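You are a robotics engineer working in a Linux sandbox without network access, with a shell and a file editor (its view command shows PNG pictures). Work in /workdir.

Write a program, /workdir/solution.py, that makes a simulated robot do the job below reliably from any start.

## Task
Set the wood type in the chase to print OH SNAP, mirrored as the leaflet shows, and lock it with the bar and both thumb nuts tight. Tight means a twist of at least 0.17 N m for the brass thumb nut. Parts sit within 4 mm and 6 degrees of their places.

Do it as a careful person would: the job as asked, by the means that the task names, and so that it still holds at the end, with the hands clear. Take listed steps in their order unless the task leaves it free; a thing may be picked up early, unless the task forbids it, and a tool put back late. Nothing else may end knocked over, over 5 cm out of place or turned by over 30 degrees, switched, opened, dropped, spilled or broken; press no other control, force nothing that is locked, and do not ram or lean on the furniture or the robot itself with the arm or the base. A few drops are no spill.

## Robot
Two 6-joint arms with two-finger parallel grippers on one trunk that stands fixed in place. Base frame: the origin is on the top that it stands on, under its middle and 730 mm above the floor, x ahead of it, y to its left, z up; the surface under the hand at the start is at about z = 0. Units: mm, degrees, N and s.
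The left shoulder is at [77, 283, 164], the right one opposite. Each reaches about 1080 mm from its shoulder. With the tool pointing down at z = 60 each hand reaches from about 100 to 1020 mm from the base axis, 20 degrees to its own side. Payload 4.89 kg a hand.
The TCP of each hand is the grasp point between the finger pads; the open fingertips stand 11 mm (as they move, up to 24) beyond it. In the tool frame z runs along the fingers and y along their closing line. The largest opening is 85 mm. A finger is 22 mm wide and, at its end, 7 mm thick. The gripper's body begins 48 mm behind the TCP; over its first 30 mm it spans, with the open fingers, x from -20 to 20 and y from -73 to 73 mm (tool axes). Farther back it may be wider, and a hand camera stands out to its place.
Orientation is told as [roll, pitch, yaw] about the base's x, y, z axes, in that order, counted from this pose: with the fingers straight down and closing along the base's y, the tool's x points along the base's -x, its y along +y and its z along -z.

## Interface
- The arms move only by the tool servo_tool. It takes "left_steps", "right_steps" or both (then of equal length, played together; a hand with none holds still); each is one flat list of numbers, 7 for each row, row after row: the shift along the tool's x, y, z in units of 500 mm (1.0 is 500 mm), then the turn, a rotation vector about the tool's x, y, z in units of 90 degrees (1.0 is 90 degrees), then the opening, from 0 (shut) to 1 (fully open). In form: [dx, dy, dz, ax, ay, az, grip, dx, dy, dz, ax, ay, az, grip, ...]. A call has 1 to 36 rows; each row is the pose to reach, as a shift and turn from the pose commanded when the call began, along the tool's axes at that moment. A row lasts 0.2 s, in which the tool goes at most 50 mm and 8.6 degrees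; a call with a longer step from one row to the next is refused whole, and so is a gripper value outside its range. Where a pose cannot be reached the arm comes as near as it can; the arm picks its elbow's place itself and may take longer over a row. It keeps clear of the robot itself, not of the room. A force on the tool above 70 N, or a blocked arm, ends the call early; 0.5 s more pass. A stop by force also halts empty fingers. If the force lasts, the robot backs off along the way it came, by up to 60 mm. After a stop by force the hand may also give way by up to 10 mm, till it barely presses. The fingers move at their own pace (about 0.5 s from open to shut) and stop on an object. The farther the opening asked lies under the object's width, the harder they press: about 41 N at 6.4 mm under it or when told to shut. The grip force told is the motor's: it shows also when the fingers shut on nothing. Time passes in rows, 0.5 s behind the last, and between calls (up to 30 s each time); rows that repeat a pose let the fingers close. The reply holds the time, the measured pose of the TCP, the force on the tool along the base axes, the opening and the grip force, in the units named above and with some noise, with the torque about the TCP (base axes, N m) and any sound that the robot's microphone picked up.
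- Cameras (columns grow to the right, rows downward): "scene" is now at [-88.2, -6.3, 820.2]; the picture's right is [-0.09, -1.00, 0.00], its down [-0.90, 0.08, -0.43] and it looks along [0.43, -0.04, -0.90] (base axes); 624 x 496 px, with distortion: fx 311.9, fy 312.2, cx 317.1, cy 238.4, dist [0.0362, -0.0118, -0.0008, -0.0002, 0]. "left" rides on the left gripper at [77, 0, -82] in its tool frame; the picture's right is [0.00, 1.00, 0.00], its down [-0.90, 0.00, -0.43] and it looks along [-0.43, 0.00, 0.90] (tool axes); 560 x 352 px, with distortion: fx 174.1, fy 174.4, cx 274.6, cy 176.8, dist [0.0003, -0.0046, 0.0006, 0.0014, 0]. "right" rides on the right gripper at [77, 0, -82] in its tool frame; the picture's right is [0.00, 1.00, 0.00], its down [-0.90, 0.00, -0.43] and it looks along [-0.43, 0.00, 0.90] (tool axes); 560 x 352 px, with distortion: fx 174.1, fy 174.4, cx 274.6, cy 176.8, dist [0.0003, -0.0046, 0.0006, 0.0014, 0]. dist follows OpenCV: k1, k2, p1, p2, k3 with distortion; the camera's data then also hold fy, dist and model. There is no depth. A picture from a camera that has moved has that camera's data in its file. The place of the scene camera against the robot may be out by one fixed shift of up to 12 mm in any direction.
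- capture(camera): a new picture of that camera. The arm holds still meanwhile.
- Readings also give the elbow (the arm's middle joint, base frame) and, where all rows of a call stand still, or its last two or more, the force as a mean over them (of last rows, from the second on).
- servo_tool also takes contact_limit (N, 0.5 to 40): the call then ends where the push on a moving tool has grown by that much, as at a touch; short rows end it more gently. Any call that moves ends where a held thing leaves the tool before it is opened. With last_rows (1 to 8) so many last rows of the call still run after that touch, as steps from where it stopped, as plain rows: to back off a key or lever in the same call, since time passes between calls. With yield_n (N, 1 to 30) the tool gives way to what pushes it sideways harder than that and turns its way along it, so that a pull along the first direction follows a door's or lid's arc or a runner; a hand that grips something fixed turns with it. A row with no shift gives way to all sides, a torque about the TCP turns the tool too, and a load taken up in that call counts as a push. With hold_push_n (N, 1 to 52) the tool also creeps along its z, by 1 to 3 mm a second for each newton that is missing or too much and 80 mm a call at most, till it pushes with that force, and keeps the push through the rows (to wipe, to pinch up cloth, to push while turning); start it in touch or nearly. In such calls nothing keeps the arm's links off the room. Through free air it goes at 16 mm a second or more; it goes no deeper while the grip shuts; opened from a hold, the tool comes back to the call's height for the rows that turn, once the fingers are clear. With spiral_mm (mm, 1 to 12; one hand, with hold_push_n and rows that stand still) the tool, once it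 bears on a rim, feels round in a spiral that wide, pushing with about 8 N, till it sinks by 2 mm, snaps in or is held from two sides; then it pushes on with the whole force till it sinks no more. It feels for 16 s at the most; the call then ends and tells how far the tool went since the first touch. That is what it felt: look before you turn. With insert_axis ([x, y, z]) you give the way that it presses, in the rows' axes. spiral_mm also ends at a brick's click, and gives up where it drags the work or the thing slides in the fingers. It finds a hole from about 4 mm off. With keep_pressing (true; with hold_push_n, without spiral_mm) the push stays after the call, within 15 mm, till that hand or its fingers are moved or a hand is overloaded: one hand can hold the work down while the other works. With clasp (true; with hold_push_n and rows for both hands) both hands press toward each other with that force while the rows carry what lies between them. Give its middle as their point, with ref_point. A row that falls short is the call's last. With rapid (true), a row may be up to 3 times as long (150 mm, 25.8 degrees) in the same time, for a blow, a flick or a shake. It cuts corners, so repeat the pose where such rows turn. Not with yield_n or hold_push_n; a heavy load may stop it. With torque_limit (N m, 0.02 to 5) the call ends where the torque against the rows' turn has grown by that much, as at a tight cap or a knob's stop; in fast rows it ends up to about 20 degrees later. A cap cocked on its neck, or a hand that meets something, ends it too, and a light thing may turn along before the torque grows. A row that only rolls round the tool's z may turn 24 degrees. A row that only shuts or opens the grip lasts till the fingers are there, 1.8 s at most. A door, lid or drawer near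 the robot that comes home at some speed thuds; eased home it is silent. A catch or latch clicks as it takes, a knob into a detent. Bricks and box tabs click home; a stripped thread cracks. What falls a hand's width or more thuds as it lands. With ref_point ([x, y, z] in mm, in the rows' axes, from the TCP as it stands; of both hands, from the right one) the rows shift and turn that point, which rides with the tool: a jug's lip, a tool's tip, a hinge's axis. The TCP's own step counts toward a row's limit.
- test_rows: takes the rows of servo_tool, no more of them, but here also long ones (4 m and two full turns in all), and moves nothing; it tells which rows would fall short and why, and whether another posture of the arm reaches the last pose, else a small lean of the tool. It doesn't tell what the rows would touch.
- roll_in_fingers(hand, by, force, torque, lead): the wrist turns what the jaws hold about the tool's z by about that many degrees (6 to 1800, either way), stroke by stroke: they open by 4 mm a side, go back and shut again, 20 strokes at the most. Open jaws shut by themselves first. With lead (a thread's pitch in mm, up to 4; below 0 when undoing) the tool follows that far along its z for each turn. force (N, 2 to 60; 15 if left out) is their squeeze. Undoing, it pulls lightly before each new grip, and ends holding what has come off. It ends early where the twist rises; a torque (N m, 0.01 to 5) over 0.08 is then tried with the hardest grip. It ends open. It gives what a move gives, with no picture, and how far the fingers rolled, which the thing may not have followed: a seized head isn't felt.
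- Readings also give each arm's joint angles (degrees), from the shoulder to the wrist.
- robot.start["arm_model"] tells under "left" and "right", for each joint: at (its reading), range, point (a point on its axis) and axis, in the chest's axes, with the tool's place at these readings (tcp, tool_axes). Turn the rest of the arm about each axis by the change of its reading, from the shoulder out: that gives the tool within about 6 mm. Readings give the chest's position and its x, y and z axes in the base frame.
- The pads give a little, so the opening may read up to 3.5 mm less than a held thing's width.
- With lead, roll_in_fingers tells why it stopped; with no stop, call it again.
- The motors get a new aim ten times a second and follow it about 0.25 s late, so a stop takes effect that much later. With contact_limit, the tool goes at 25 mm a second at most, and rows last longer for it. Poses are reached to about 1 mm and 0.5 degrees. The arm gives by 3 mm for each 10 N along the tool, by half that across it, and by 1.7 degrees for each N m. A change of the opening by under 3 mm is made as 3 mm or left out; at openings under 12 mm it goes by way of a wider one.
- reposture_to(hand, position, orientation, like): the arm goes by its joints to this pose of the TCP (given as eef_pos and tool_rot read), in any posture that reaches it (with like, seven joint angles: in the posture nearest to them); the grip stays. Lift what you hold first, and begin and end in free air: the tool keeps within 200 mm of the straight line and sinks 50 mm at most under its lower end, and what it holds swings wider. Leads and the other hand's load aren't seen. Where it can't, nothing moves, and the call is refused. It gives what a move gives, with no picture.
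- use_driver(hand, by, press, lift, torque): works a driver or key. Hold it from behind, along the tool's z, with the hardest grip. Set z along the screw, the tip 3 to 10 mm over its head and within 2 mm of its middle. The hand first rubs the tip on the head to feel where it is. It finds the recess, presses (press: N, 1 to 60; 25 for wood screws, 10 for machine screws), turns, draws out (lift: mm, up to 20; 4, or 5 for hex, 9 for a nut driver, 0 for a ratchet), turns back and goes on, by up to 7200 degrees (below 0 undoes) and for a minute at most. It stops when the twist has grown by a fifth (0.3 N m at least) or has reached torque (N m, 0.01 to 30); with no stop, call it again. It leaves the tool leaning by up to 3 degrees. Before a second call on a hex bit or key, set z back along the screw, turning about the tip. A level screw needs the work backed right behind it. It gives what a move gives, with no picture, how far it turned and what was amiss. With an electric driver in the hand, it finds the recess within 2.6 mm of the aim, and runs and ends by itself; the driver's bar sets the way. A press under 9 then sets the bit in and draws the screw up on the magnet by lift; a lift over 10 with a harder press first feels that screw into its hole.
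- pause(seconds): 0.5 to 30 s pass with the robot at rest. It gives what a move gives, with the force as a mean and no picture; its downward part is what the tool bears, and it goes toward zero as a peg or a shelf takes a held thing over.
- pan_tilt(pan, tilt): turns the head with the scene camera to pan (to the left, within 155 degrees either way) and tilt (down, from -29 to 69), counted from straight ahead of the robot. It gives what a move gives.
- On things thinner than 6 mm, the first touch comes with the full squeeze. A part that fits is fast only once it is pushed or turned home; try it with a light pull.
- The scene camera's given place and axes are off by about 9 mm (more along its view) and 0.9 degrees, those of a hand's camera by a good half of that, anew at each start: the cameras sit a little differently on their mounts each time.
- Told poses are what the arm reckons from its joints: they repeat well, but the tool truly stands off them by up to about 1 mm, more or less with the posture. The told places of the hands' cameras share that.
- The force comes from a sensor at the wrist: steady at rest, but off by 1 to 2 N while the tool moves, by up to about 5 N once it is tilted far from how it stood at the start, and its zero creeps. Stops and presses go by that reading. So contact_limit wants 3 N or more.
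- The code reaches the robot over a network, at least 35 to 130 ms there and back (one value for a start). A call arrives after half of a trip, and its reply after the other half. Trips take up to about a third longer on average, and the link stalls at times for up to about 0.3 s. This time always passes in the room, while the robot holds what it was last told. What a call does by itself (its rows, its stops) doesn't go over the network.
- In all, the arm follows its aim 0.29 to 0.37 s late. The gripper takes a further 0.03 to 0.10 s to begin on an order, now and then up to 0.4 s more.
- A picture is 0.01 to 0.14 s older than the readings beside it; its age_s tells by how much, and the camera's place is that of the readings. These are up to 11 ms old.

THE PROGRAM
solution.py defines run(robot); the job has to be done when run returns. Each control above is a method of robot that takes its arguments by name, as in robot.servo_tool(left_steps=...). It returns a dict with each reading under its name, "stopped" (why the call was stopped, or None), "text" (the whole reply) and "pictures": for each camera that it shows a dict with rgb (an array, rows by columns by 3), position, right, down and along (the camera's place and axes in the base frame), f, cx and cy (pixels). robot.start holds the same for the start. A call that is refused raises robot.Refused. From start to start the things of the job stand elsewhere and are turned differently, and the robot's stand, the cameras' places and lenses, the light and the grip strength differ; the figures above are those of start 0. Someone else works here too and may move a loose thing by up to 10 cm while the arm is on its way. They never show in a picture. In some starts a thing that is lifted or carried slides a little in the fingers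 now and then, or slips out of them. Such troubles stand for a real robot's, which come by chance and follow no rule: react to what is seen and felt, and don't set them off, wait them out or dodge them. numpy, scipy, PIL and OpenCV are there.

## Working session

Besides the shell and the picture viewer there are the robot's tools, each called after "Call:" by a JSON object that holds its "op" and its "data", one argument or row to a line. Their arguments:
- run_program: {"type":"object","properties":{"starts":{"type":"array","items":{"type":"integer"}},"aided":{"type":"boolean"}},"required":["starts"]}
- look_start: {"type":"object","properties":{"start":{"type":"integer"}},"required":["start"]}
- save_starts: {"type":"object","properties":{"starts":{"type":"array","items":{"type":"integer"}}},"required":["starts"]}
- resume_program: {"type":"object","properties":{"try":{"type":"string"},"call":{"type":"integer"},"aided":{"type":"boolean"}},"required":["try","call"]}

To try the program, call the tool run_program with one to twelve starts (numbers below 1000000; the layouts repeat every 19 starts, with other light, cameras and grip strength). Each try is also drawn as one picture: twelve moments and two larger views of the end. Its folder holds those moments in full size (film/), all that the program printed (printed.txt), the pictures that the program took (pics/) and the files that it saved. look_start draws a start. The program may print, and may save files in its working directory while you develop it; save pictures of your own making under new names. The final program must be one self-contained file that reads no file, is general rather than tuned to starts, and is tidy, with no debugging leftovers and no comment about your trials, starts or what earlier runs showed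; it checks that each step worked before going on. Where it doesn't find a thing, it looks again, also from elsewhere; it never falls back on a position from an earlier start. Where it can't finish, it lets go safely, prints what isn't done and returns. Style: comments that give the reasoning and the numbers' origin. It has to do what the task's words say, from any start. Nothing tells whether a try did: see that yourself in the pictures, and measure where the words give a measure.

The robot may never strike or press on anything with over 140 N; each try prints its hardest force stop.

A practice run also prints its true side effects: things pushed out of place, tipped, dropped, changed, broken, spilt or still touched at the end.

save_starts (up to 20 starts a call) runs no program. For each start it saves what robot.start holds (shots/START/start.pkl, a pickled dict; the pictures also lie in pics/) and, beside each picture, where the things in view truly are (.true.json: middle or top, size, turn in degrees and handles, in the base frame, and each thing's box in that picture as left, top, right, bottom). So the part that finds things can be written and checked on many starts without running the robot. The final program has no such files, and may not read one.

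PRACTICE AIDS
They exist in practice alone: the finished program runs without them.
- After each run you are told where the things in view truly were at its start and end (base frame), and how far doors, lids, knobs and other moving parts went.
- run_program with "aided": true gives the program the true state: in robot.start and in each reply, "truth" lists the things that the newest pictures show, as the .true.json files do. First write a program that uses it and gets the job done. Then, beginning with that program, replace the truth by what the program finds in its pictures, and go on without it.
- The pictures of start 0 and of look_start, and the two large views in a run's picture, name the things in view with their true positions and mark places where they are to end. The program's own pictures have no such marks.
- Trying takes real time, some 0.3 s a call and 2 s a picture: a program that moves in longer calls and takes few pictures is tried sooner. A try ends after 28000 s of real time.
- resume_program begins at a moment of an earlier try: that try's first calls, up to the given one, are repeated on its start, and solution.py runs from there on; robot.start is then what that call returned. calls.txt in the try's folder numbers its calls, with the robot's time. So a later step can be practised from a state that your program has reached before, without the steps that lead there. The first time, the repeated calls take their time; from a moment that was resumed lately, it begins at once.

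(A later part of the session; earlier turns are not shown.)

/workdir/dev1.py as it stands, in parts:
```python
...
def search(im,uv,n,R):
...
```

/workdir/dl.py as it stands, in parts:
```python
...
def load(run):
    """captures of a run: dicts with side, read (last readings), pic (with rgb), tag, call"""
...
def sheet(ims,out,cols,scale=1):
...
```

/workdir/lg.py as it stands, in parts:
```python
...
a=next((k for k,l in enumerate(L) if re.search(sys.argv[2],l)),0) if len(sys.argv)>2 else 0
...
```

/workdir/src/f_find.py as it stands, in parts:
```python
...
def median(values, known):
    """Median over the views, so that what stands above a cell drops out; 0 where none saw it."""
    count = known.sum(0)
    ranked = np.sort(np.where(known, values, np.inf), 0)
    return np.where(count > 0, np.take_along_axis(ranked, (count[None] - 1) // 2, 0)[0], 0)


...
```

```bash
cd /workdir && cat src/g_cell.py; sed -n 243,250p src/h_job.py; cat build.sh dev_head.py lg.py dl.py
```

```text
# ------------------------------------------------------- moving and looking round

HEADINGS = (40, 90, 10, 130, 155)          # where the idle arm may be parked
SELF_ROOM, EASY_ROOM = 28, 50              # between the capsules: what the controller mostly, and always, accepts


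def viewpoints(at):
    """Tool poses that turn the camera on a spot: from all round, steep or slanting, near or far."""
    poses, costs = [], []
    for side, slant, distance, swing in grid(range(0, 360, 30), (15, 30, 42), (160, 230), (0, -30, 30)):
        eye = at + distance * (pose(turn=side * Z) @ pose(turn=slant * Y))[:3, 2]
        T = tool_pose((0, 0, 0), side + 180 + swing, (25.5 - slant) * Y)
        poses.append(shifted(T, eye - (T @ CAMERA)[:3, 3]))
        costs.append(distance / 50 + abs(swing) / 50)
    return np.array(poses), np.array(costs)


def yaws_near(thing, spread):
    """Headings to try for a thing: all round for a small one, near its present one for a strip."""
    if thing.shape in SMALL:
        return range(0, 360, 10)
    return np.degrees(np.arctan2(thing.pose[1, 0], thing.pose[0, 0])) + np.linspace(-spread, spread, 9)


class Cell:
    """The two arms and what is known of the table.  One arm works at a time."""

    def __init__(self, robot):
        self.robot = robot
        self.hands = [Hand(robot, side) for side in SIDES]
        self.board = self.chase = self.leaflet = None
        self.loose, self.fixed = [], []    # things that lie about, and things that are set
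        self.surveyed = False              # True while nothing is known to have moved since the survey
        self.tried = []                    # (hand, pose) for each pick and set-down begun so far
        self.random = np.random.default_rng(0)

    def other(self, hand):
        return self.hands[hand is self.hands[0]]

    def boxes(self, but=None):
        """All that the arms must keep off."""
        boxes = [(pose(-50 * Z), np.array([3000, 3000, 50]))]
        if self.chase:
            B, C = self.board.pose, self.chase.pose
            boxes += [(B @ pose(-20 * Z), np.r_[BOARD_HALF, 20]), (C @ pose(-10 * Z), CHASE.half), self.leaflet]
            boxes += [(C @ pose((low + high) / 2), (high - low) / 2) for low, high in CHASE.solids]
            # Behind the board the window sill juts out 230 mm high, and past that is the wall.
            boxes += [(B @ pose((0, front + 300, 0)), np.array([3000, 300, top])) for front, top in ((320, 240), (385, 2000))]
            for s in (-1, 1):
                boxes.append((C @ pose((s * STUD[0], STUD[1], 0)), np.array([3, 3, STUD_TOP])))
                # Past the surveyed area stands clutter: low at first, further out another leaflet.
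                boxes += [(B @ pose((s * (near + 400), 0, 0)), np.array([400, 600, top]))
                          for near, top in ((530, 60), (690, 270))]
        return boxes + [thing.box() for thing in self.loose + self.fixed if thing is not but]

    def room(self, hand, poses):
        """Room round an arm and its load at each pose."""
        points = hand_points(round(hand.gap))
        if not hand.held:
            return room_gaps(hand.side, poses, points, self.boxes())
        return np.minimum(room_gaps(hand.side, poses, np.vstack([points, hand.load()]), self.boxes()),
                          column_gaps(apply(poses, hand.load())).min(1))

    def parkings(self, hand, poses):
        """Headings of the idle arm, the present one first, and for each the room that it leaves at each pose."""
        idle = self.other(hand)
        headings = sorted(HEADINGS, key=lambda heading: heading != idle.heading)
        arms = posture(idle.side, np.array([idle.parked(heading) for heading in headings]))[1]
        return headings, np.minimum(EASY_ROOM, [robot_gaps(hand.side, poses, arm)[0] for arm in arms])

    def staleness(self, hand, poses, since=0):
        """How often this hand has tried much the same as each of these poses."""
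        return sum(((norm((poses - T)[:, :3, 3]) < 15) & (norm((poses - T)[:, :3, :3]).max(1) < 0.15)
                    for user, T in self.tried[since:] if user is hand), np.zeros(len(poses)))

    def routes(self, hand, goal):
        """Lists of stops toward a goal: straight, then up and over, then by chance places."""
        start = hand.aim
        yield [goal]
        for z in (100, 170, 260, 350):
            up, over = (shifted(T, max(0, z - T[2, 3]) * Z) for T in (start, goal))
            yield from ([up, goal], [over, goal], [up, over, goal])
        for _ in range(150):
            place = self.random.uniform((220, -350, 130), (420, 350, 360))
            ends = [T @ pose(-self.random.choice([0, 50, 110]) * Z) for T in (start, goal)]
            turned = [shifted(T, place - T[:3, 3]) for T in ends]
            yield [ends[0], *[turned, turned[:1], turned[1:]][self.random.integers(3)], ends[1], goal]

    def route(self, hand, goal):
        """The first route that keeps clear of the robot and the room, or None."""
        idle, ends = self.other(hand).arm(), np.array([hand.aim, goal])
        # Where the way begins or ends in a tight place, that much room has to do.
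        self_room = min(SELF_ROOM, robot_gaps(hand.side, ends, idle)[0][0] - 2)
        room = np.minimum(10, self.room(hand, ends) - 1)
        if robot_gaps(hand.side, ends, idle)[0][1] < self_room:
            return None
        refusals = 0
        for stops in self.routes(hand, goal):
            poses = blend(hand.side, hand.aim, stops, 20)
            gaps, joints, _ = robot_gaps(hand.side, np.vstack([ends[:1], poses]), idle)
            if gaps[1:].min() < max(self_room, 0) or np.abs(np.diff(joints, axis=0)).max() > 25:
                continue
            need = np.minimum(10, (room + 0.05 * norm(poses[:, None, :3, 3] - ends[:, :3, 3])).min(1))
            if (self.room(hand, poses) >= need).all():
                if hand.can_play(poses):
                    return stops
                refusals += 1
                if refusals == 8:
                    break
        return None

    def travel(self, hand, goal):
        stops = self.route(hand, goal)
        if stops is None:
            return False
        hand.heading = None
        for stop in stops:                 # a load is carried at 100 mm a second
            start = hand.aim
            if norm((stop - start).ravel()) > 0.01 and hand.move(stop, step=20 if hand.held else 40):
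                hand.play(blend(hand.side, hand.aim, [start], 10)[:4])      # back off the way it came
                raise Setback('the arm was stopped on its way')
        return True

    def park(self, hand, heading=HEADINGS[0]):
        """Fold the arm in front, then swing it round its base from heading to heading."""
        ring = sorted(HEADINGS)
        while hand.heading != heading:
            if hand.heading is None:
                step = min(heading, HEADINGS[0])
            else:
                step = ring[ring.index(hand.heading) + np.sign(heading - hand.heading)]
            if not self.travel(hand, hand.parked(step)):
                return False
            hand.heading = step
        return True

    def go(self, hand, goal, then=()):
        """Bring the tool to a pose, with the idle arm parked so that it and the poses
        that follow are in reach.  False if there is no way."""
        idle = self.other(hand)
        headings, rooms = self.parkings(hand, np.array([goal, *then]))
        rooms = rooms.min(1)
        for heading in [headings[k] for k in np.argsort(-rooms, kind='stable')[:3] if rooms[k] > SELF_ROOM]:
            # This arm may have to make way before the idle one can turn.
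            if self.park(idle, heading) or (self.park(hand) and self.park(idle, heading)):
                if hand.heading is not None:
                    self.park(hand, min(hand.heading, HEADINGS[0]))
                if self.travel(hand, goal):
                    return True
        log('no way', hand.side, goal[:3, 3], 'from', hand.aim[:3, 3], rooms)  # dbg
        return False

    def look(self, hand, margin=4):
        links = [*zip(hand.arm()[:3], RADII), *zip(self.other(hand).arm(), RADII), *zip(MAST, MAST_RADII)]
        return View(self.robot.capture(camera=hand.side)['pictures'][hand.side], hand, links, margin)

    def look_from(self, hand, wishes, margin=4):
        """Views from tool poses given over the chase as (x, y, z, yaw, lean); a pose that
        is out of reach is moved forward and up till it can be had."""
        views = []
        for x, y, z, yaw, lean in wishes:
            for k in range(6):
                T = self.chase.pose @ tool_pose((x, y + 15 * k, z + 8 * k), 90 + yaw, lean * Y)
                if self.room(hand, T[None])[0] > 15 and self.go(hand, T):
                    views.append(self.look(hand, margin))
                    break
        return views

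    def wake(self):
        """Lift both hands off the leaflet, park them and find the chase with the head."""
        for hand in self.hands:
            hand.move(shifted(hand.aim, (-20, 0, max(0, 350 - hand.aim[2, 3]))))
        for hand in self.hands:
            self.park(hand)
        links = [link for hand in self.hands for link in zip(hand.arm(), RADII)]
        for pan, tilt in (None, None), (0, 62), (20, 55), (-20, 55):
            if pan is not None:
                self.robot.pan_tilt(pan=pan, tilt=tilt)
            view = View(self.robot.capture(camera='scene')['pictures']['scene'], None, links)
            self.board, self.chase = find_board([view], BOARD_TOP + 5)
            if self.chase:
                # Till the leaflet is measured, take it for a wall all along the board.
                self.leaflet = leaflet_box(self.board, -600, 600, BOARD_HALF[1] + 8)
                return
        raise Trouble('the chase was not found')

    def calibrate(self, hand):
        """Find the chase and the camera's true mount together, from views all round the chase."""
        s = SIDES[hand.side]
        views = self.look_from(hand, [
            (0, 15, 80, 0, 0), (0, 20, 75, 0, 22), (s * -25, -10, 80, s * 90, 0), (s * -15, -10, 90, s * 90, -20),
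            (s * 25, -10, 80, s * -90, 0), (s * 27, -10, 75, s * -90, 20), (0, -25, 80, s * -160, 0)], 14)
        chase = find_board(views, PLATE_TOP)[1] or Thing(CHASE, self.chase.pose)
        share = fit(chase, views, (10, 10, 0.7, 0.1, 0.1, 3), (12, 12, 8, 8, 6, 4, 3, 2, 1.5, 1.5), mount=hand)
        log('calibrated', hand.side, len(views), share, chase.at, turn_of(chase.pose), hand.mount[:3, 3], turn_of(hand.mount))  # dbg
        if len(views) < 4 or share < 0.5:
            hand.mount = np.eye(4)
            return []
        self.chase = chase
        for view in views:
            view.mask(4)
        return views

    def sweep(self, hand):
        """Views of this hand's half of the table; the last ones look down by the arms' feet and the mast."""
        s = SIDES[hand.side]
        return self.look_from(hand, [(-s * x, y, 150, s * yaw, 0) for x, y, yaw in (
            (-20, 50, 90), (110, 50, 90), (250, 50, 90), (390, 50, 90), (330, -70, 150), (300, -90, -90),
            (160, -90, -90), (20, -90, -90), (70, -130, -150), (110, -110, 130))])

    def survey(self, first=False):
        """Look over the whole table and list what lies about."""
        views = []
        for hand in self.hands:
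            if first:
                views += self.calibrate(hand) or self.calibrate(hand)
                if not any(view.hand is hand for view in views):
                    raise Trouble('the %s camera cannot make out the chase' % hand.side)
            views += self.sweep(hand)
        self.board = find_board(views, BOARD_TOP)[0] or self.board
        plan = Plan(views, self.board, self.chase)
        self.leaflet = find_leaflet(plan, self.board) or self.leaflet
        self.loose = find_things(plan, views, self.board, self.chase, self.leaflet, self.fixed)
        self.surveyed = True
        names = [thing.name for thing in self.loose + self.fixed]
        for thing in self.loose:
            thing.sure &= names.count(thing.name) <= 1 + (thing.name == 'nut') and thing.shape in SMALL
        log('board', self.board.at, turn_of(self.board.pose))  # dbg
        for thing in self.loose: report('survey', thing)  # dbg

    def follow_chase(self, views, held=()):
        """The chase stands loose on the board, so measure it anew; what is set in it moves along."""
        before = self.chase.pose
        share = fit(self.chase, views, (1.5, 1.5, 0.2, 0.02, 0.02, 1), (7, 5, 3, 2, 1.5, 1.5),
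                    [thing.box() for thing in (*self.fixed, *held)])
        log('chase', share, (inv(before) @ self.chase.pose)[:3, 3], turn_of(inv(before) @ self.chase.pose)[2])  # dbg
        if share < 0.4:
            self.chase.pose = before
        for thing in self.fixed:
            thing.pose = self.chase.pose @ inv(before) @ thing.pose

    def next_view(self, at, views, facing):
        """Look at a spot from a new side, if possible one that sees a face with this normal."""
        poses, costs = viewpoints(at)
        eyes = (poses @ CAMERA)[:, :3, 3]
        ways = unit(eyes - at)
        for view in views:
            costs = costs + np.maximum(0, 50 - angle(ways, view.eye - at)) / 12
        costs = costs + np.maximum(0, angle(ways, facing) - 30) / 20
        sight_lines = at + np.linspace(0.2, 1, 9)[:, None, None] * (eyes - at)
        costs[box_gaps(sight_lines, [self.leaflet]).min(0) < 8] = np.inf
        choices = []
        for hand in self.hands:
            rooms = self.parkings(hand, poses)[1]
            total = costs + (EASY_ROOM - rooms.max(0)) / 10 + 0.5 * (rooms[0] < EASY_ROOM) + 0.7 * (hand.heading is not None)
            total += 0.2 * norm((poses - hand.aim)[:, :3, 0])
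            choices += [(total[k], hand, poses[k]) for k in np.nonzero((rooms.max(0) > SELF_ROOM) & (total < np.inf))[0]]
        tries = 0
        for _, hand, T in sorted(choices, key=lambda choice: choice[0]):
            if self.room(hand, T[None])[0] > 12:
                if self.go(hand, T):
                    return self.look(hand)
                tries += 1
                if tries == 6:
                    break
        return None

    def views_of(self, at, count):
        """A few views down on a spot, from different sides."""
        views = []
        for _ in range(count):
            views += filter(None, [self.next_view(at, views, Z)])
        return views

    def stands_alone(self, thing):
        """False if what was seen is only another look at something known."""
        return box_gaps(thing.at[None], [t.box() for t in self.loose + self.fixed] or [self.leaflet])[0] > 2

    def inspect(self, thing):
        """Look closely at a loose thing and put what is really there in its stead."""
        taken = [t.name for t in self.loose + self.fixed if t.sure and t is not thing and t.name in TYPE]
        shapes = [shape for shape in SMALL if shape.name not in taken]
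        if thing.shape not in SMALL or self.chase.covers(thing.at, 0):
            shapes = [thing.shape]
        views, found = [], thing
        for count in range(1, 5):
            # Of an unread block, look at the side where its letter is thought to be.
            facing = found.pose[:3, 2] if found.name in TYPE and found.pose[2, 2] > -0.5 else Z
            view = self.next_view(found.at, views, facing)
            if view is None:
                break
            views.append(view)
            if count > 1:
                found = identify(found.at, shapes, views, self.board, self.chase, yaws_near(found, 4))
                report('inspect %d' % count, found)  # dbg
                if found is None or found.sure or (count == 3 and abs(found.pose[2, 2]) < 0.2):
                    break
        self.loose.remove(thing)
        if found and self.stands_alone(found):
            found.inspected = True
            self.loose.append(found)

    def find_dropped(self, thing):
        """Search round the spot where a thing was lost.  It may lie on the type,
        where the survey could not tell it by its colour."""
        at = thing.at * [1, 1, 0] + 30 * Z
        views = self.views_of(at, 2)
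        self.loose.remove(thing)
        found = [identify(at + step, [thing.shape], views, self.board, self.chase, yaws_near(thing, 20))
                 for step in grid((-18, 0, 18), (-18, 0, 18), [0])]
        found = [guess for guess in found if guess and self.stands_alone(guess)]
        if found:
            self.loose.append(max(found, key=lambda guess: guess.score))
            self.loose[-1].doubt()
            report('dropped', self.loose[-1])  # dbg

    def likeliest(self, name, widely):
        """Inspect what is taken for the thing, and if widely also what else may be it, till it is found.
        A block that lies on its side can't be read well, but it is no spare type: that stands upright."""
        while True:
            for thing in self.loose:
                if thing.name == name and (thing.sure or thing.inspected and thing.score > 30 and not thing.upright_type()):
                    return thing
            open_ones = [t for t in self.loose if not (t.sure or t.inspected)
                         and (t.name == name or widely and t.shape in SMALL and SHAPES[name] in SMALL)]
            if not open_ones:
                break
            self.inspect(max(open_ones, key=lambda t: (t.name == name, t.score)))
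        spares_known = {'E', 'T'} <= {t.name for t in self.loose if t.sure}
        unread = [t for t in self.loose if widely and name in TYPE and t.name in TYPE and not t.sure
                  and t.score > 30 and (spares_known or not t.upright_type())]
        return max(unread, key=lambda t: (t.name == name, t.score), default=None)

    def locate(self, name):
        """The loose thing of this name, or else a block that may turn out to be it."""
        for surveys in range(4):
            if surveys:
                self.survey()
            thing = self.likeliest(name, widely=self.surveyed)
            if thing:
                return thing
        raise Trouble('the %s was not found' % name)



    def lift(self, hand, goal):
        """Raise the held thing, first drawing it out from under an arm's foot.  One that is caught
        is put back: no part weighs 2 N, and 9 N tip the whole chase."""
        name, start = hand.held.name, hand.aim
        away = unit((start[:3, 3] - COLUMNS) * [1, 1, 0]).T @ np.maximum(0, 15 - column_gaps(apply(start, hand.load())))
        stops = [shifted(start, away + 6 * Z)] * int(away.any()) + [shifted(goal, away)]
        if any(hand.move(stop, step=5, contact_limit=6) for stop in stops):
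#!/bin/bash
# ./build.sh [final | extra.py]
cd /workdir
if [ "$1" = final ]; then cat src/*.py | grep -v '# dbg$' > solution.py
else cat src/*.py dev_head.py $1 > solution.py; fi
python -c "import ast;ast.parse(open('solution.py').read())"


# ---- dev only
import pickle as _pk, time as _time, traceback as _tb
np.set_printoptions(suppress=True,precision=2,linewidth=200)
_R=[None];_OUT=[]
def log(*a):
    s=' '.join(('%.2f'%x if isinstance(x,(float,np.floating)) else str(x)) for x in a)
    _OUT.append('[%d] %s'%(_R[0].n if _R[0] else 0,s))
    if _R[0] is None: print(_OUT[-1])
def _canon(n):
    for k in ('gingerbread man','snowflake','spacer','nut'):
        if k in n: return k
    if n=='locking bar': return 'bar'
    if n.startswith('excl'): return '!'
    return n.split()[1].upper() if n.startswith('letter') else n
def report(tag,t):
    if t is None: return log(tag,None)
    s=''
    if _R[0] is not None and _R[0].seen:
        x=min(_R[0].seen.values(),key=lambda x:norm(np.array(x['centre'])-t.at))
        s='| %s%s d %s tilt %d'%('' if _canon(x['name'])==t.name else 'WRONG ',_canon(x['name'])[:5],(np.array(x['centre'])-t.at).round(1),x['tilt'])
    log(tag,t.name[:5],t.at.round(),'tilt %d sure %d score %d lead %d share %.2f match %.2f'%(angle(t.pose[:3,2],Z),t.sure,t.score,t.lead,t.share,t.match),s)
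def mark(tag,job=None):
    log('==',tag,'cpu %.0f'%_time.process_time())
    if job and _R[0]: _R[0].states[_R[0].n]=_pk.dumps(_state(job))
def _state(job):
    th=lambda t:t and (t.name,t.pose,t.sure,t.inspected,t.score,next((k for k,s in enumerate(STEPS) if s[1] is t.place),None))
    return dict(board=job.board.pose,chase=job.chase.pose,leaflet=job.leaflet,loose=[th(t) for t in job.loose],fixed=[th(t) for t in job.fixed],
        hands=[dict(aim=h.aim,opening=h.opening,mount=h.mount,heading=h.heading,held=th(h.held),grasp=h.grasp) for h in job.hands])
def _restore(job,d):
    def th(x):
        if x is None: return None
        t=Thing(SHAPES[x[0]],np.array(x[1]));t.sure,t.inspected,t.score=x[2:5];t.place=None if x[5] is None else STEPS[x[5]][1];t.lead=t.share=t.match=0;return t
    job.board=Thing(BOARD,np.array(d['board']));job.chase=Thing(CHASE,np.array(d['chase']));job.leaflet=tuple(np.array(x) for x in d['leaflet'])
    job.loose=[th(x) for x in d['loose']];job.fixed=[th(x) for x in d['fixed']]
    for h,x in zip(job.hands,d['hands']):
        h.aim,h.opening,h.mount,h.heading,h.held=np.array(x['aim']),x['opening'],np.array(x['mount']),x['heading'],th(x['held']);h.grasp=None if x['grasp'] is None else np.array(x['grasp'])
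class Recorder:
    def __init__(s,robot):
        s._r=robot; s.Refused=robot.Refused; s.start=robot.start; s.log=[('start',{},s._strip(robot.start))]; s.n=0; s.seen={}; s.states={}
    def _strip(s,r):
        r=dict(r); r['pictures']={k:{a:b for a,b in v.items() if a!='rgb'} for k,v in r.get('pictures',{}).items()}; return r
    def __getattr__(s,name):
        f=getattr(s._r,name)
        def g(**kw):
            s.n+=1
            try: r=f(**kw)
            except s.Refused as e:
                s.log.append((name,kw,{'refused':str(e)})); log('REFUSED',name,str(e)[:150]); raise
            s.log.append((name,kw,s._strip(r)))
            t=r.get('truth') or []
            if isinstance(t,dict): t=sum((v if isinstance(v,list) else [] for v in t.values()),[])
            if name=='capture':
                for x in t:
                    if 'tilt' in x and x['size'][2]<30 and x['size'][0]<300: s.seen[x['name'],tuple(np.round(np.array(x['centre'])/20)) if 'nut' in x['name'] else 0]=x
            return r
        return g
_run=run
def run(robot):
    r=_R[0]=Recorder(robot)
    try: (globals().get('_resume') or _run)(r)
    except Exception: log(_tb.format_exc());print(_tb.format_exc()[-400:])
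    finally:
        _pk.dump(r.log,open('log.pkl','wb'));_pk.dump(r.states,open('states.pkl','wb'));open('dbg.txt','w').write('\n'.join(_OUT)+'\n')
import sys,re
# lg.py run [from-regex] [to-regex] : condensed log
L=[l for l in open('/workdir/runs/%s/dbg.txt'%sys.argv[1]).read().split('\n') if l.startswith('[') or l.startswith('stopped') or l.startswith('fingers rolled') or 'Trouble' in l or 'Error' in l]
a=next((k for k,l in enumerate(L) if re.search(sys.argv[2],l)),0) if len(sys.argv)>2 else 0
b=next((k for k,l in enumerate(L) if k>a and re.search(sys.argv[3],l)),len(L)) if len(sys.argv)>3 else len(L)
for l in L[a:b]:
    l=re.sub(r'stopped in row (\d+) \(\w+ hand\): the force on the tool changed by as much as was asked.*got','touch row \\1',l)
    print(re.sub(r' +',' ',l)[:230])
import pickle,glob,numpy as np
from PIL import Image
def load(run):
    """captures of a run: dicts with side, read (last readings), pic (with rgb), tag, call"""
    L=pickle.load(open(f'/workdir/runs/{run}/log.pkl','rb'))
    files=[f for f in sorted(glob.glob(f'/workdir/runs/{run}/pics/*.png'),key=lambda f:int(f.split('/')[-1].split('_')[0])) if '/000_' not in f]
    out=[];last=L[0][2];tag=();k=0;truth=None;call=0
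    for name,kw,r in L[1:]:
        if name=='tag':
            tag=kw
            if kw[0]=='truth': truth=kw[1]
            continue
        call+=1
        if 'left_eef_pos' in r: last=r
        for cam,p in r.get('pictures',{}).items():
            p=dict(p);assert cam in files[k],(cam,files[k]);p['rgb']=np.array(Image.open(files[k]).convert('RGB'));k+=1
            out.append(dict(side=cam,read=last,pic=p,tag=tag,call=call,file=files[k-1]));tag=()
    return out,truth
def sheet(ims,out,cols,scale=1):
    import cv2
    ims=[cv2.resize(i,None,fx=scale,fy=scale,interpolation=cv2.INTER_AREA if scale<1 else cv2.INTER_CUBIC) if scale!=1 else i for i in ims]
    h=max(i.shape[0] for i in ims);w=max(i.shape[1] for i in ims);W=np.zeros((h*((len(ims)+cols-1)//cols),w*cols,3),'u1')
    for k,i in enumerate(ims):
        if i.ndim==2: i=np.dstack([i]*3)
        W[h*(k//cols):h*(k//cols)+i.shape[0],w*(k%cols):w*(k%cols)+i.shape[1]]=i
    Image.fromarray(W).save(out)
```

```bash
cd /workdir && python lg.py 017_start192 'step bar' 'step nut' | head -70; python - <<'E'
from dl import *
c,_=load('017_start192')
s=[x for x in c if 735<=x['call']<=790]
print([(x['call'],x['side']) for x in s])
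sheet([x['pic']['rgb'] for x in s[:6]],'v/a.png',2,1.5)
E
```

```text
[724] == step bar cpu 120
[730] inspect 2 bar [164. 58. 6.] tilt 0 sure 1 score 259 lead 140 share 0.74 match 1.00 | bar d [-0.8 -0.3 -0. ] tilt 0
[737] chase 0.73 [-0.44 -0.65 -0.12] 0.13
[737] CHECK gingerbread man 0.88 84.02 [-0.12 -0.24 0.27] [0.24 0.11 0.2 ] 0.92
[737] CHECK O 0.78 74.95 [0.06 0.05 0.38] [0.48 0. 0.03] 0.84
[737] CHECK H 0.83 66.52 [ 0.08 -0.12 0.27] [ 0.19 -0.08 0.04] 0.85
[737] CHECK snowflake 0.72 116.15 [ 1.59 -0.09 0.44] [ 0.08 0.23 -0.26] 0.84
[737] CHECK S 0.82 103.76 [-0.38 -0.31 0.25] [ 0.1 0.04 -0.12] 0.89
[737] CHECK N 0.83 76.06 [-0.02 -0.06 0.08] [ 0.07 -0.09 -0.36] 0.92
[737] CHECK A 0.84 89.73 [0.14 0.1 0.28] [ 0.05 0.01 -0.16] 0.93
[737] CHECK P 0.84 58.49 [0.39 0.39 0.33] [ 0.02 0.05 -0.2 ] 0.93
[737] CHECK ! 0.85 84.11 [0.38 0.6 0.59] [ 0.23 -0.21 -0.61] 0.90
[737] == step bar cpu 121
[746] hover left bar [164. 59. 6.] tilt 0 sure 1 score 289 lead 0 share 0.91 match 1.00 | bar d [-0.7 -0.6 -0. ] tilt 0
[749] gripped 21.90 22.00 [0.1 0.3 0.2]
[753] in hand bar share [0.34 0.23] shift [ 0.53 -0.06 -0.22] turn [ 0. -0.53 -0.08] grip [ 0.29 0.06 24.27]
[755] in hand bar share [0.43 0.22] shift [0.09 0. 0.28] turn [-0. 0.86 -0.06] grip [ 0.01 0.06 24.55]
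[755] chase 0.84 [-0.51 0.37 -0.04] -0.46
[757] down bar (0, 0) met True height 19.23 low 17.41 [-0.5 0.3 -1.5] spare [0. 0. 0.] home [0. 0. 0.]
[760] in hand bar share [0.43 0.34] shift [-0.47 0.15 -0.11] turn [0.01 0.69 0.04] grip [-0.75 -0.09 24.43]
[760] chase 0.83 [ 0.13 -0.09 -0.06] 0.02
[762] down bar (0, 0) met False height 17.97 low 17.53 [-0.5 -0.1 2.4] spare [0. 0. 0.] home [0. 0. 0.]
[766] chase 0.76 [-0.19 -0.06 -0.03] 0.04
[766] CHECK bar 0.24 -26.71 [ 0.38 0.37 -1.61] [ 0.01 0.83 -0.14] 1.00
[772] chase 0.76 [-0.16 0. 0.09] -0.10
[772] CHECK bar 0.30 -25.94 [ 0.56 -0.43 2.88] [-0.09 1.64 -0.86] 1.00
[778] SETBACK the bar does not sit in its place
[778] == step bar cpu 123
[784] inspect 2 bar [311. 10. 14.] tilt 1 sure 1 score 90 lead 41 share 0.48 match 1.00 | WRONG N d [ 38.7 -12.2 18.9] tilt 0
[790] chase 0.74 [0.2 0.09 0.14] 0.08
[790] CHECK bar 0.33 -23.64 [-0.75 -0.61 3.09] [-0.13 1.61 -0.8 ] 1.00
[804] dragged bar [-19.32 5.18 0. ] [-19.32 5.18 0. ] [1.2 2.3 7.4]
[807] == step bar cpu 128
[813] inspect 2 None
[880] board [345. 20. 11.] [ 0. 0. -90.]
[880] survey bar [273. 94. 17.] tilt 0 sure 0 score 318 lead 248 share 0.81 match 1.00 | bar d [ 0.2 -1.6 -0.1] tilt 180
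[880] survey T [260. 266. 23.] tilt 0 sure 1 score 120 lead 33 share 0.77 match 0.93 | T d [-0. -1.2 -0.2] tilt 0
[880] survey E [ 345. -230. 23.] tilt 0 sure 1 score 119 lead 20 share 0.65 match 0.87 | E d [-0.1 -0.3 -0. ] tilt 0
[880] survey nut [ 321. -361. 16.] tilt 0 sure 1 score 61 lead 33 share 0.63 match 1.00 | nut d [-0.7 0.1 0. ] tilt 0
[880] survey nut [ 468. -203. 16.] tilt 0 sure 1 score 71 lead 58 share 0.65 match 1.00 | nut d [-1.2 -0.6 -0.1] tilt 0
[889] inspect 2 bar [273. 93. 17.] tilt 0 sure 1 score 310 lead 119 share 0.75 match 1.00 | bar d [ 0.1 -0.8 -0.2] tilt 180
[896] chase 0.78 [ 0.41 -0.18 -0.06] 0.45
[896] CHECK gingerbread man 0.77 64.61 [ 0.1 -0.35 -0.05] [ 0.06 0.01 -0.03] 0.83
[896] CHECK O 0.70 59.00 [ 0.19 -0.11 -0.01] [ 0.2 -0.49 -0.65] 0.86
[896] CHECK H 0.81 82.63 [-0.01 -0.16 -0.03] [0.11 0.12 0.03] 0.88
[896] CHECK snowflake 0.61 105.39 [ 1.33 -0.13 0.06] [-0.26 0.24 -0.26] 0.95
[896] CHECK S 0.76 69.39 [-0.27 -0.43 0.03] [ 0.26 0.04 -0.05] 0.81
[896] CHECK N 0.70 69.80 [ 0.28 -0.21 -0.12] [ 0.01 -0.18 0.19] 0.86
[896] CHECK A 0.84 87.95 [ 0.19 0.02 -0.2 ] [-0.01 0.26 -0.29] 0.89
[896] CHECK P 0.80 49.17 [ 0.3 0.29 -0.04] [-0.06 -0.02 0.03] 0.91
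[896] CHECK ! 0.82 63.10 [0.18 0.47 0.05] [-0. -0.11 -0.74] 0.93
[896] == step bar cpu 142
[904] hover left bar [273. 93. 17.] tilt 0 sure 1 score 322 lead 0 share 0.91 match 1.00 | bar d [ 0.4 -1.2 -0.4] tilt 180
[907] gripped 21.90 22.00 [-1. 0.2 0.7]
[911] in hand bar share [0.81 0.65] shift [0.12 0.29 0.16] turn [ 0.01 -0.05 0.03] grip [-0.21 -0.29 24.26]
[913] in hand bar share [0.86 0.86] shift [-0.3 0. -0.07] turn [-0. 0.2 -0. ] grip [-0.59 -0.29 24.19]
[913] chase 0.75 [-0.3 0.08 -0.05] -0.54
[915] down bar (0, 0) met False height 17.75 low 17.77 [ 0. 0.1 -1.6] spare [0. 0. 0.] home [0. 0. 0.]
[919] chase 0.88 [ 0.03 0.11 -0.07] 0.06
[919] CHECK bar 0.91 94.64 [-0.24 0.08 0.45] [ 0.02 -0.18 0.01] 1.00
[(737, 'right'), (746, 'left'), (753, 'left'), (755, 'left'), (760, 'left'), (766, 'left'), (769, 'left'), (772, 'left'), (775, 'left'), (778, 'left'), (781, 'left'), (784, 'left'), (787, 'left'), (790, 'left')]
```

View /workdir/v/a.png

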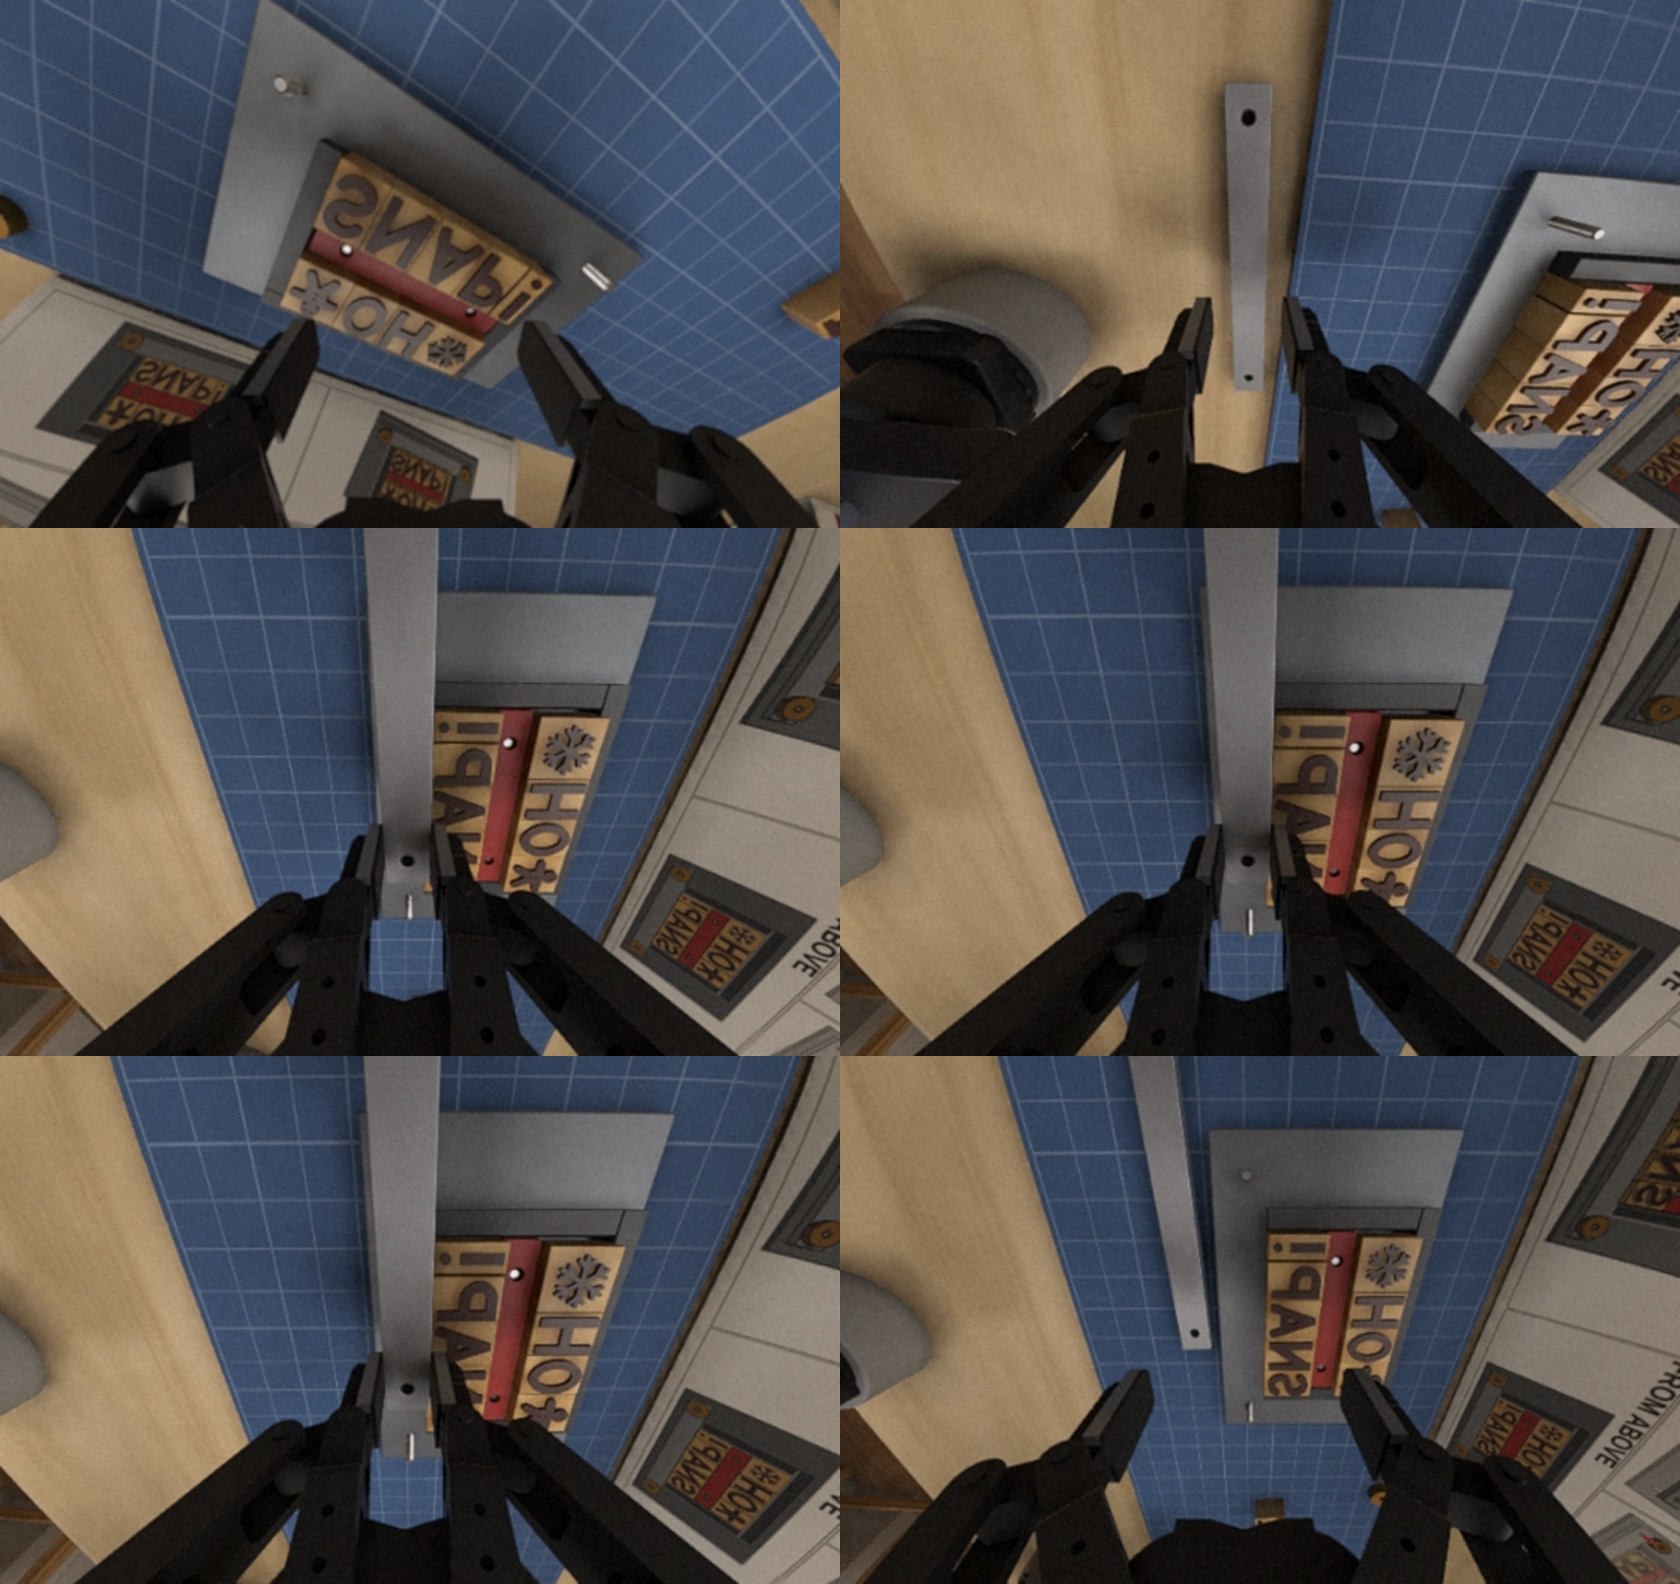

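```bash
cd /workdir && grep -h "in hand" runs/01[467]_*/dbg.txt | python -c "
import sys,re,collections,numpy as np
D=collections.defaultdict(list)
for l in sys.stdin:
    m=re.search(r'in hand (.*) share \[(.*?)\]',l); s=[float(x) for x in m.group(2).split()]
    D[m.group(1)].append(max(s))
for k,v in D.items(): print(k,len(v),np.sort(v)[:8].round(2),np.median(v))
"; cat dv.py tr.py mkres.py; cat sim.py | head -60
```

```text
spacer 36 [0.42 0.68 0.69 0.72 0.75 0.75 0.76 0.77] 0.83
gingerbread man 34 [0.65 0.68 0.68 0.7  0.71 0.71 0.71 0.73] 0.765
O 35 [0.61 0.68 0.71 0.72 0.72 0.73 0.74 0.74] 0.79
H 39 [0.43 0.54 0.57 0.58 0.59 0.59 0.6  0.62] 0.75
snowflake 36 [0.49 0.52 0.57 0.58 0.6  0.61 0.63 0.65] 0.705
S 33 [0.53 0.59 0.63 0.66 0.69 0.69 0.69 0.7 ] 0.74
N 37 [0.65 0.66 0.67 0.68 0.68 0.7  0.7  0.72] 0.81
A 35 [0.59 0.62 0.64 0.66 0.68 0.69 0.69 0.7 ] 0.76
P 39 [0.45 0.47 0.55 0.56 0.57 0.59 0.6  0.62] 0.73
! 32 [0.56 0.6  0.6  0.64 0.64 0.66 0.66 0.68] 0.735
bar 34 [0.34 0.43 0.43 0.67 0.75 0.76 0.78 0.81] 0.855
nut 72 [0.53 0.57 0.57 0.6  0.63 0.63 0.64 0.67] 0.81
import os;os.environ['OMP_NUM_THREADS']='1'
import glob as _g
for _f in sorted(_g.glob('/workdir/src/*.py')): exec(compile(open(_f).read(),_f,'exec'))
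exec(compile(open("/workdir/dev_head.py").read(),"dev_head","exec"))
from dl import *
from tr import short
import time,sys
cv2.setNumThreads(1)
np.set_printoptions(suppress=True,precision=2,linewidth=200)
RUNS=['006_start2']+['007_start%d'%k for k in (19,1,3,4,5,6,7,8,9)]
class FR:
    def __init__(s,r): s.start=r
def views_of(run,links=True):
    C,T=load(run);H={s:Hand(FR(C[0]['read']),s) for s in SIDES};V=[]
    for c in C:
        for h in H.values(): h.read(c['read'])
        arms=[(e,r) for h in H.values() for e,r in zip(h.arm()[:3 if h.side==c['side'] else 12],RADII)]+list(zip(MAST,MAST_RADII)) if links else []
        v=View(c['pic'],H.get(c['side']),arms);v.tag=c['tag'] or ('',);v.side=c['side'];v.call=c['call'];v.file=c['file'];V.append(v)
    return V,H,T
def draw(view,things,s=3,crop=None,held=False,mask=False):
    im=view.rgb.copy()
    if mask: im[view.hidden]=im[view.hidden]//2+np.array([0,60,0],'u1')
    im=cv2.resize(im,None,fx=s,fy=s,interpolation=cv2.INTER_CUBIC)
    for t in things:
        uv=visible_edges(t,view)[2]
        for a in uv: cv2.circle(im,tuple(((a+.5)*s-.5).round().astype(int)),1 if s>2 else 0,(0,255,0),-1)
    if crop is not None:
        u,v=(view.project(np.array(crop[0],float))*s).astype(int);k=crop[1]*s
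        u=np.clip(u,0,im.shape[1]);v=np.clip(v,0,im.shape[0]);im=np.pad(im,((k,k),(k,k),(0,0)))[v:v+2*k,u:u+2*k]
    return im
def canon(n):
    n=short(n); return {'ging':'gingerbread man','snow':'snowflake'}.get(n,n.upper() if len(n)==1 else n)
def setup(run):
    M=pickle.load(open('/workdir/mounts.pkl','rb'))
    V,H,T=views_of(run);c=[t for t in T if 'chase' in t['name']][0]['centre']
    for s,h in H.items(): h.mount=M[run,s]
    for v in V[1:]: v.mask(4)
    chase=Thing(CHASE,pose((c[0],c[1],21),(0,0,-90)));board=Thing(BOARD,pose((c[0]-25,c[1],11),(0,0,-90)))
    return V,H,T,board,chase
def compare(things,T,c):
    T=[x for x in T if any(w in x['name'] for w in('block','nut','spacer','bar')) and abs(x['centre'][1]-c[1])<500];used=set();out=[]
    for t in things:
        k=min(range(len(T)),key=lambda k:norm(np.array(T[k]['centre'])-t.at));x=T[k];d=np.array(x['centre'])-t.at;n=canon(x['name'])
        tilt=angle(t.pose[:3,2],Z)
        if t.shape.name not in TYPE: tilt=min(tilt,180-tilt)
        yaw=np.degrees(np.arctan2(t.pose[1,0],t.pose[0,0]));dy=wrap(yaw-x['yaw'])
        if n in HALF_TURN_ALIKE: dy=wrap(2*dy)/2
        if n=='nut' or x['tilt']>60: dy=0
        if norm(d)<15: used.add(k)
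        ok=norm(d)<3.5 and n==t.shape.name and abs(tilt-x['tilt'])<5 and abs(dy)<6
        out.append((ok and t.sure,'%s %s->%s at %s d %s tilt %d/%d dyaw %d score %.0f lead %.0f sure %d share %.2f match %.2f'%('ok ' if ok else 'BAD',n[:5],t.shape.name[:5],t.at.round(),d.round(1),tilt,x['tilt'],dy,t.score,t.lead,t.sure,t.share,t.match)))
    for k,x in enumerate(T):
        if k not in used: out.append((False,'MISSED %s %s'%(x['name'],x['centre'])))
    return out
import json
def truth(s):
    out=[];seen=set()
    for c in ['scene','left','right']:
        d=json.load(open(f'/workdir/shots/{s}/pics/000_{c}.true.json'))
        for t in d['things']:
            k=(t['name'],tuple(t.get('centre',t.get('top',[]))))
            if k in seen: continue
            seen.add(k); out.append(t)
    return out
def short(n):
    return n.replace('letter ','').replace(' block','').replace('gingerbread man','ging').replace('snowflake','snow').replace('exclamation mark','!').replace('brass thumb ','').replace('wood type greeting ','').replace('printing ','').replace('locking ','').replace('line ','').replace('blue project ','')
import sys,pickle
# mkres.py RUN CALL : writes x4.py that restores the job's state at that mark and goes on
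import numpy as np
d=pickle.loads(pickle.load(open('/workdir/runs/%s/states.pkl'%sys.argv[1],'rb'))[int(sys.argv[2])])
def plain(x):
    if isinstance(x,dict): return {k:plain(v) for k,v in x.items()}
    if isinstance(x,(list,tuple)): return [plain(v) for v in x]
    return x.tolist() if hasattr(x,'tolist') else x
open('/workdir/x4.py','w').write('''_STATE=%r
def _resume(robot):
    job=Job(robot);_restore(job,_STATE)
    job.wake=lambda:None;survey=job.survey;job.survey=lambda first=False:first or survey()
    try: job.work()
    except (Trouble,Setback) as e: print('Stopped',e)
    job.rest()
'''%plain(d))
# planning-only harness: exact arms, no pictures
from dv import *
from tr import truth
import dv
class Ref(Exception): pass
class Fake:
    Refused=Ref
    def __init__(s,noise): s.T={'left':tool_pose((380,286,380)),'right':tool_pose((380,-286,380))};s.g={'left':85,'right':85};s.n=0;s.t=0;s.start=s.read();s.noise=noise
    def read(s,stopped=None):
        r={'stopped':stopped}
        for k,T in s.T.items():
            r.update({k+'_eef_pos':T[:3,3].copy(),k+'_tool_rot':Rotation.from_matrix((T@DOWN)[:3,:3]).as_euler('xyz',degrees=True),k+'_finger_gap':s.g[k],k+'_force':[0,0,0],k+'_torque':[0,0,0]})
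        return r
    def poses(s,kw):
        k=[a for a in kw if a.endswith('_steps')][0];rows=np.reshape(kw[k],(-1,7));k=k[:-6]
        return k,np.array([s.T[k]@pose(r[:3]*500,r[3:6]*90) for r in rows]),rows[-1,6]*85
    def bad(s,k,P):
        o='left' if k=='right' else 'right'
        g=robot_gaps(k,P,posture(o,s.T[o][None])[1][0])[0]
        return g<26+s.noise*np.sin(P[:,0,3]/70+P[:,1,3]/90+3*P[:,0,0]+2*P[:,0,2])
    def test_rows(s,**kw):
        k,P,_=s.poses(kw);s.n+=1
        return {'text':'fall short (' if s.bad(k,P).any() else 'ok'}
    def servo_tool(s,**kw):
        k,P,g=s.poses(kw);s.n+=1;s.t+=0.2*len(P)+0.5;b=s.bad(k,P)
        if b.any():
            if b.argmax(): s.T[k]=P[b.argmax()-1]
            return s.read()
        s.T[k]=P[-1];s.g[k]=max(g,s.job.width(k,g));return s.read()
class Sim(Job):
    wid=None
    def width(s,k,g):
        h=[h for h in s.hands if h.side==k][0]
        return h.held_width() if h.held else (s.wid if s.wid and abs(g-(s.wid-10))<0.1 else 0)
    def look(s,hand,margin=4): return 1
    def sight(s,hand): return []
    def follow_chase(s,*a): pass
    def screw(s,*a): pass
    def pick(s,hand,thing,T,grip,o): s.wid=width_in(thing.shape,grip);r=Job.pick(s,hand,thing,T,grip,o);s.wid=None;s.notes+=['P' if r else 'x'];return r
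    def drag(s,t): s.notes+=['drag'];Job.drag(s,t)
    def sits(s,t,place,v):
        ok=norm((t.at-(s.chase.pose@place)[:3,3])*[1,1,0.2])<4 and abs(t.pose[2,2])>0.99
        if ok: t.pose=s.chase.pose@place
        return ok
    def inspect(s,t):
        v=[s.views_of(t.at,2)]
        if len(v[0])<2: s.notes+=['noview']
        t.sure=t.inspected=True
    def next_view(s,at,views,facing):
        r=Job.next_view(s,at,views,facing)
        if r:
            h=[h for h in s.hands if h.heading is None][0];return type('V',(),{'eye':(h.aim@CAMERA)[:3,3]})
    def survey(s,first=False): s.notes+=['survey']
    def wake(s):
        for h in s.hands: s.park(h)
    def let_go(s,hand):
        t=hand.held;Job.let_go(s,hand)
        if not s.chase.covers(t.at,0):
            up=t.pose[:3,:3]@np.eye(3)[np.abs(t.pose[2,:3]).argmax()];up*=np.sign(up[2]);t.pose=pose(t.at,unit(np.cross(up,Z))*angle(up,Z))@shifted(t.pose,-t.at);t.pose[2,3]=11+t.shape.depth(t.pose)
for n,v in dict(nudge=None,fit=1,edge_score=100,letter_match=1,report=None,mark=None).items(): setattr(dv,n,(lambda v:lambda *a,**k:v)(v))
```

```bash
cd /workdir && grep "in hand" runs/01[467]_*/dbg.txt | python -c "
import sys,re,collections,numpy as np
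for l in sys.stdin:
    m=re.search(r'in hand (.*) share \[(.*?)\]',l); s=[float(x) for x in m.group(2).split()]
    sh=[float(x) for x in re.search(r'shift \[(.*?)\]',l).group(1).split()]
    if max(s)<0.53 or np.abs(sh).max()>2.5: print(re.sub(' +',' ',l.strip())[5:200])
"; grep -h "slipped\|left the tool" runs/01*/dbg.txt | cut -c1-160 | head -40
```

```text
014_start4/dbg.txt:[310] in hand snowflake share [0.52 0.52] shift [ 0.26 0.17 -0.49] turn [ 0.02 -0.96 -0. ] grip [ 0.64 -0.17 24.94]
014_start4/dbg.txt:[312] in hand snowflake share [0.49 0.49] shift [ 0.05 0.21 -0.1 ] turn [0.01 1.25 0.01] grip [ 0.14 -0.39 24.84]
014_start7/dbg.txt:[443] in hand P share [0.45 0.45] shift [ 0.01 -0.05 0.09] turn [-0.01 -0.15 0.01] grip [-0.54 -0.09 24.81]
017_start192/dbg.txt:[363] in hand H share [0.43 0.43] shift [ 0.29 0. -0.14] turn [0. 0.21 0. ] grip [ 0. 14.47 -14.64]
017_start192/dbg.txt:[753] in hand bar share [0.34 0.23] shift [ 0.53 -0.06 -0.22] turn [ 0. -0.53 -0.08] grip [ 0.29 0.06 24.27]
017_start192/dbg.txt:[755] in hand bar share [0.43 0.22] shift [0.09 0. 0.28] turn [-0. 0.86 -0.06] grip [ 0.01 0.06 24.55]
017_start192/dbg.txt:[760] in hand bar share [0.43 0.34] shift [-0.47 0.15 -0.11] turn [0.01 0.69 0.04] grip [-0.75 -0.09 24.43]
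017_start203/dbg.txt:[342] in hand P share [0.46 0.47] shift [-0.57 0.04 -0.11] turn [ 0.02 1.04 -0.02] grip [-0.73 0.05 25.46]
017_start207/dbg.txt:[140] in hand spacer share [0.42 0.42] shift [ 0.06 0.21 -0.38] turn [0.01 0.18 0.01] grip [-0.16 -0.22 24.41]
[242] stop left stopped in row 4 (left hand): the held thing left the tool; the commanded pose is now the measured one [-88.88 121.11   6.23] [-1.2  0.  -1. ] [
[242] SETBACK the N slipped out
[101] stop left stopped in row 10 (left hand): the held thing left the tool; the commanded pose is now the measured one [-194.02  -14.09   -1.67] [0.5 0.  0.3] 
[101] SETBACK the spacer slipped out
[514] stop right stopped in row 12 (right hand): the held thing left the tool; the commanded pose is now the measured one [ 0.32 -0.25 -0.58] [1.2 0.7 0.9] [ 32
[514] SETBACK the nut slipped out
[471] stop left stopped in row 4 (left hand): the held thing left the tool; the commanded pose is now the measured one [-0.21  1.93 -4.28] [0.4 0.7 0.6] [319.8 
[525] stop left stopped in row 19 (left hand): the held thing left the tool; the commanded pose is now the measured one [-0.98 -0.63  1.13] [-0.4  0.   0.2] [41
[525] SETBACK the P slipped out
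[141] stop left stopped in row 6 (left hand): the held thing left the tool; the commanded pose is now the measured one [238.35 124.36  -4.03] [ 0.3  0.1 -0.6] [
[141] SETBACK the spacer slipped out
[167] stop left stopped in row 18 (left hand): the held thing left the tool; the commanded pose is now the measured one [37.35 -9.45  1.09] [-0.6 -0.2 -0.1] [ 3
[167] SETBACK the gingerbread man slipped out
[480] stop right stopped in row 7 (right hand): the held thing left the tool; the commanded pose is now the measured one [ 41.31 -69.13   3.47] [ 0.  -0.4 -0.2]
[480] SETBACK the nut slipped out
```

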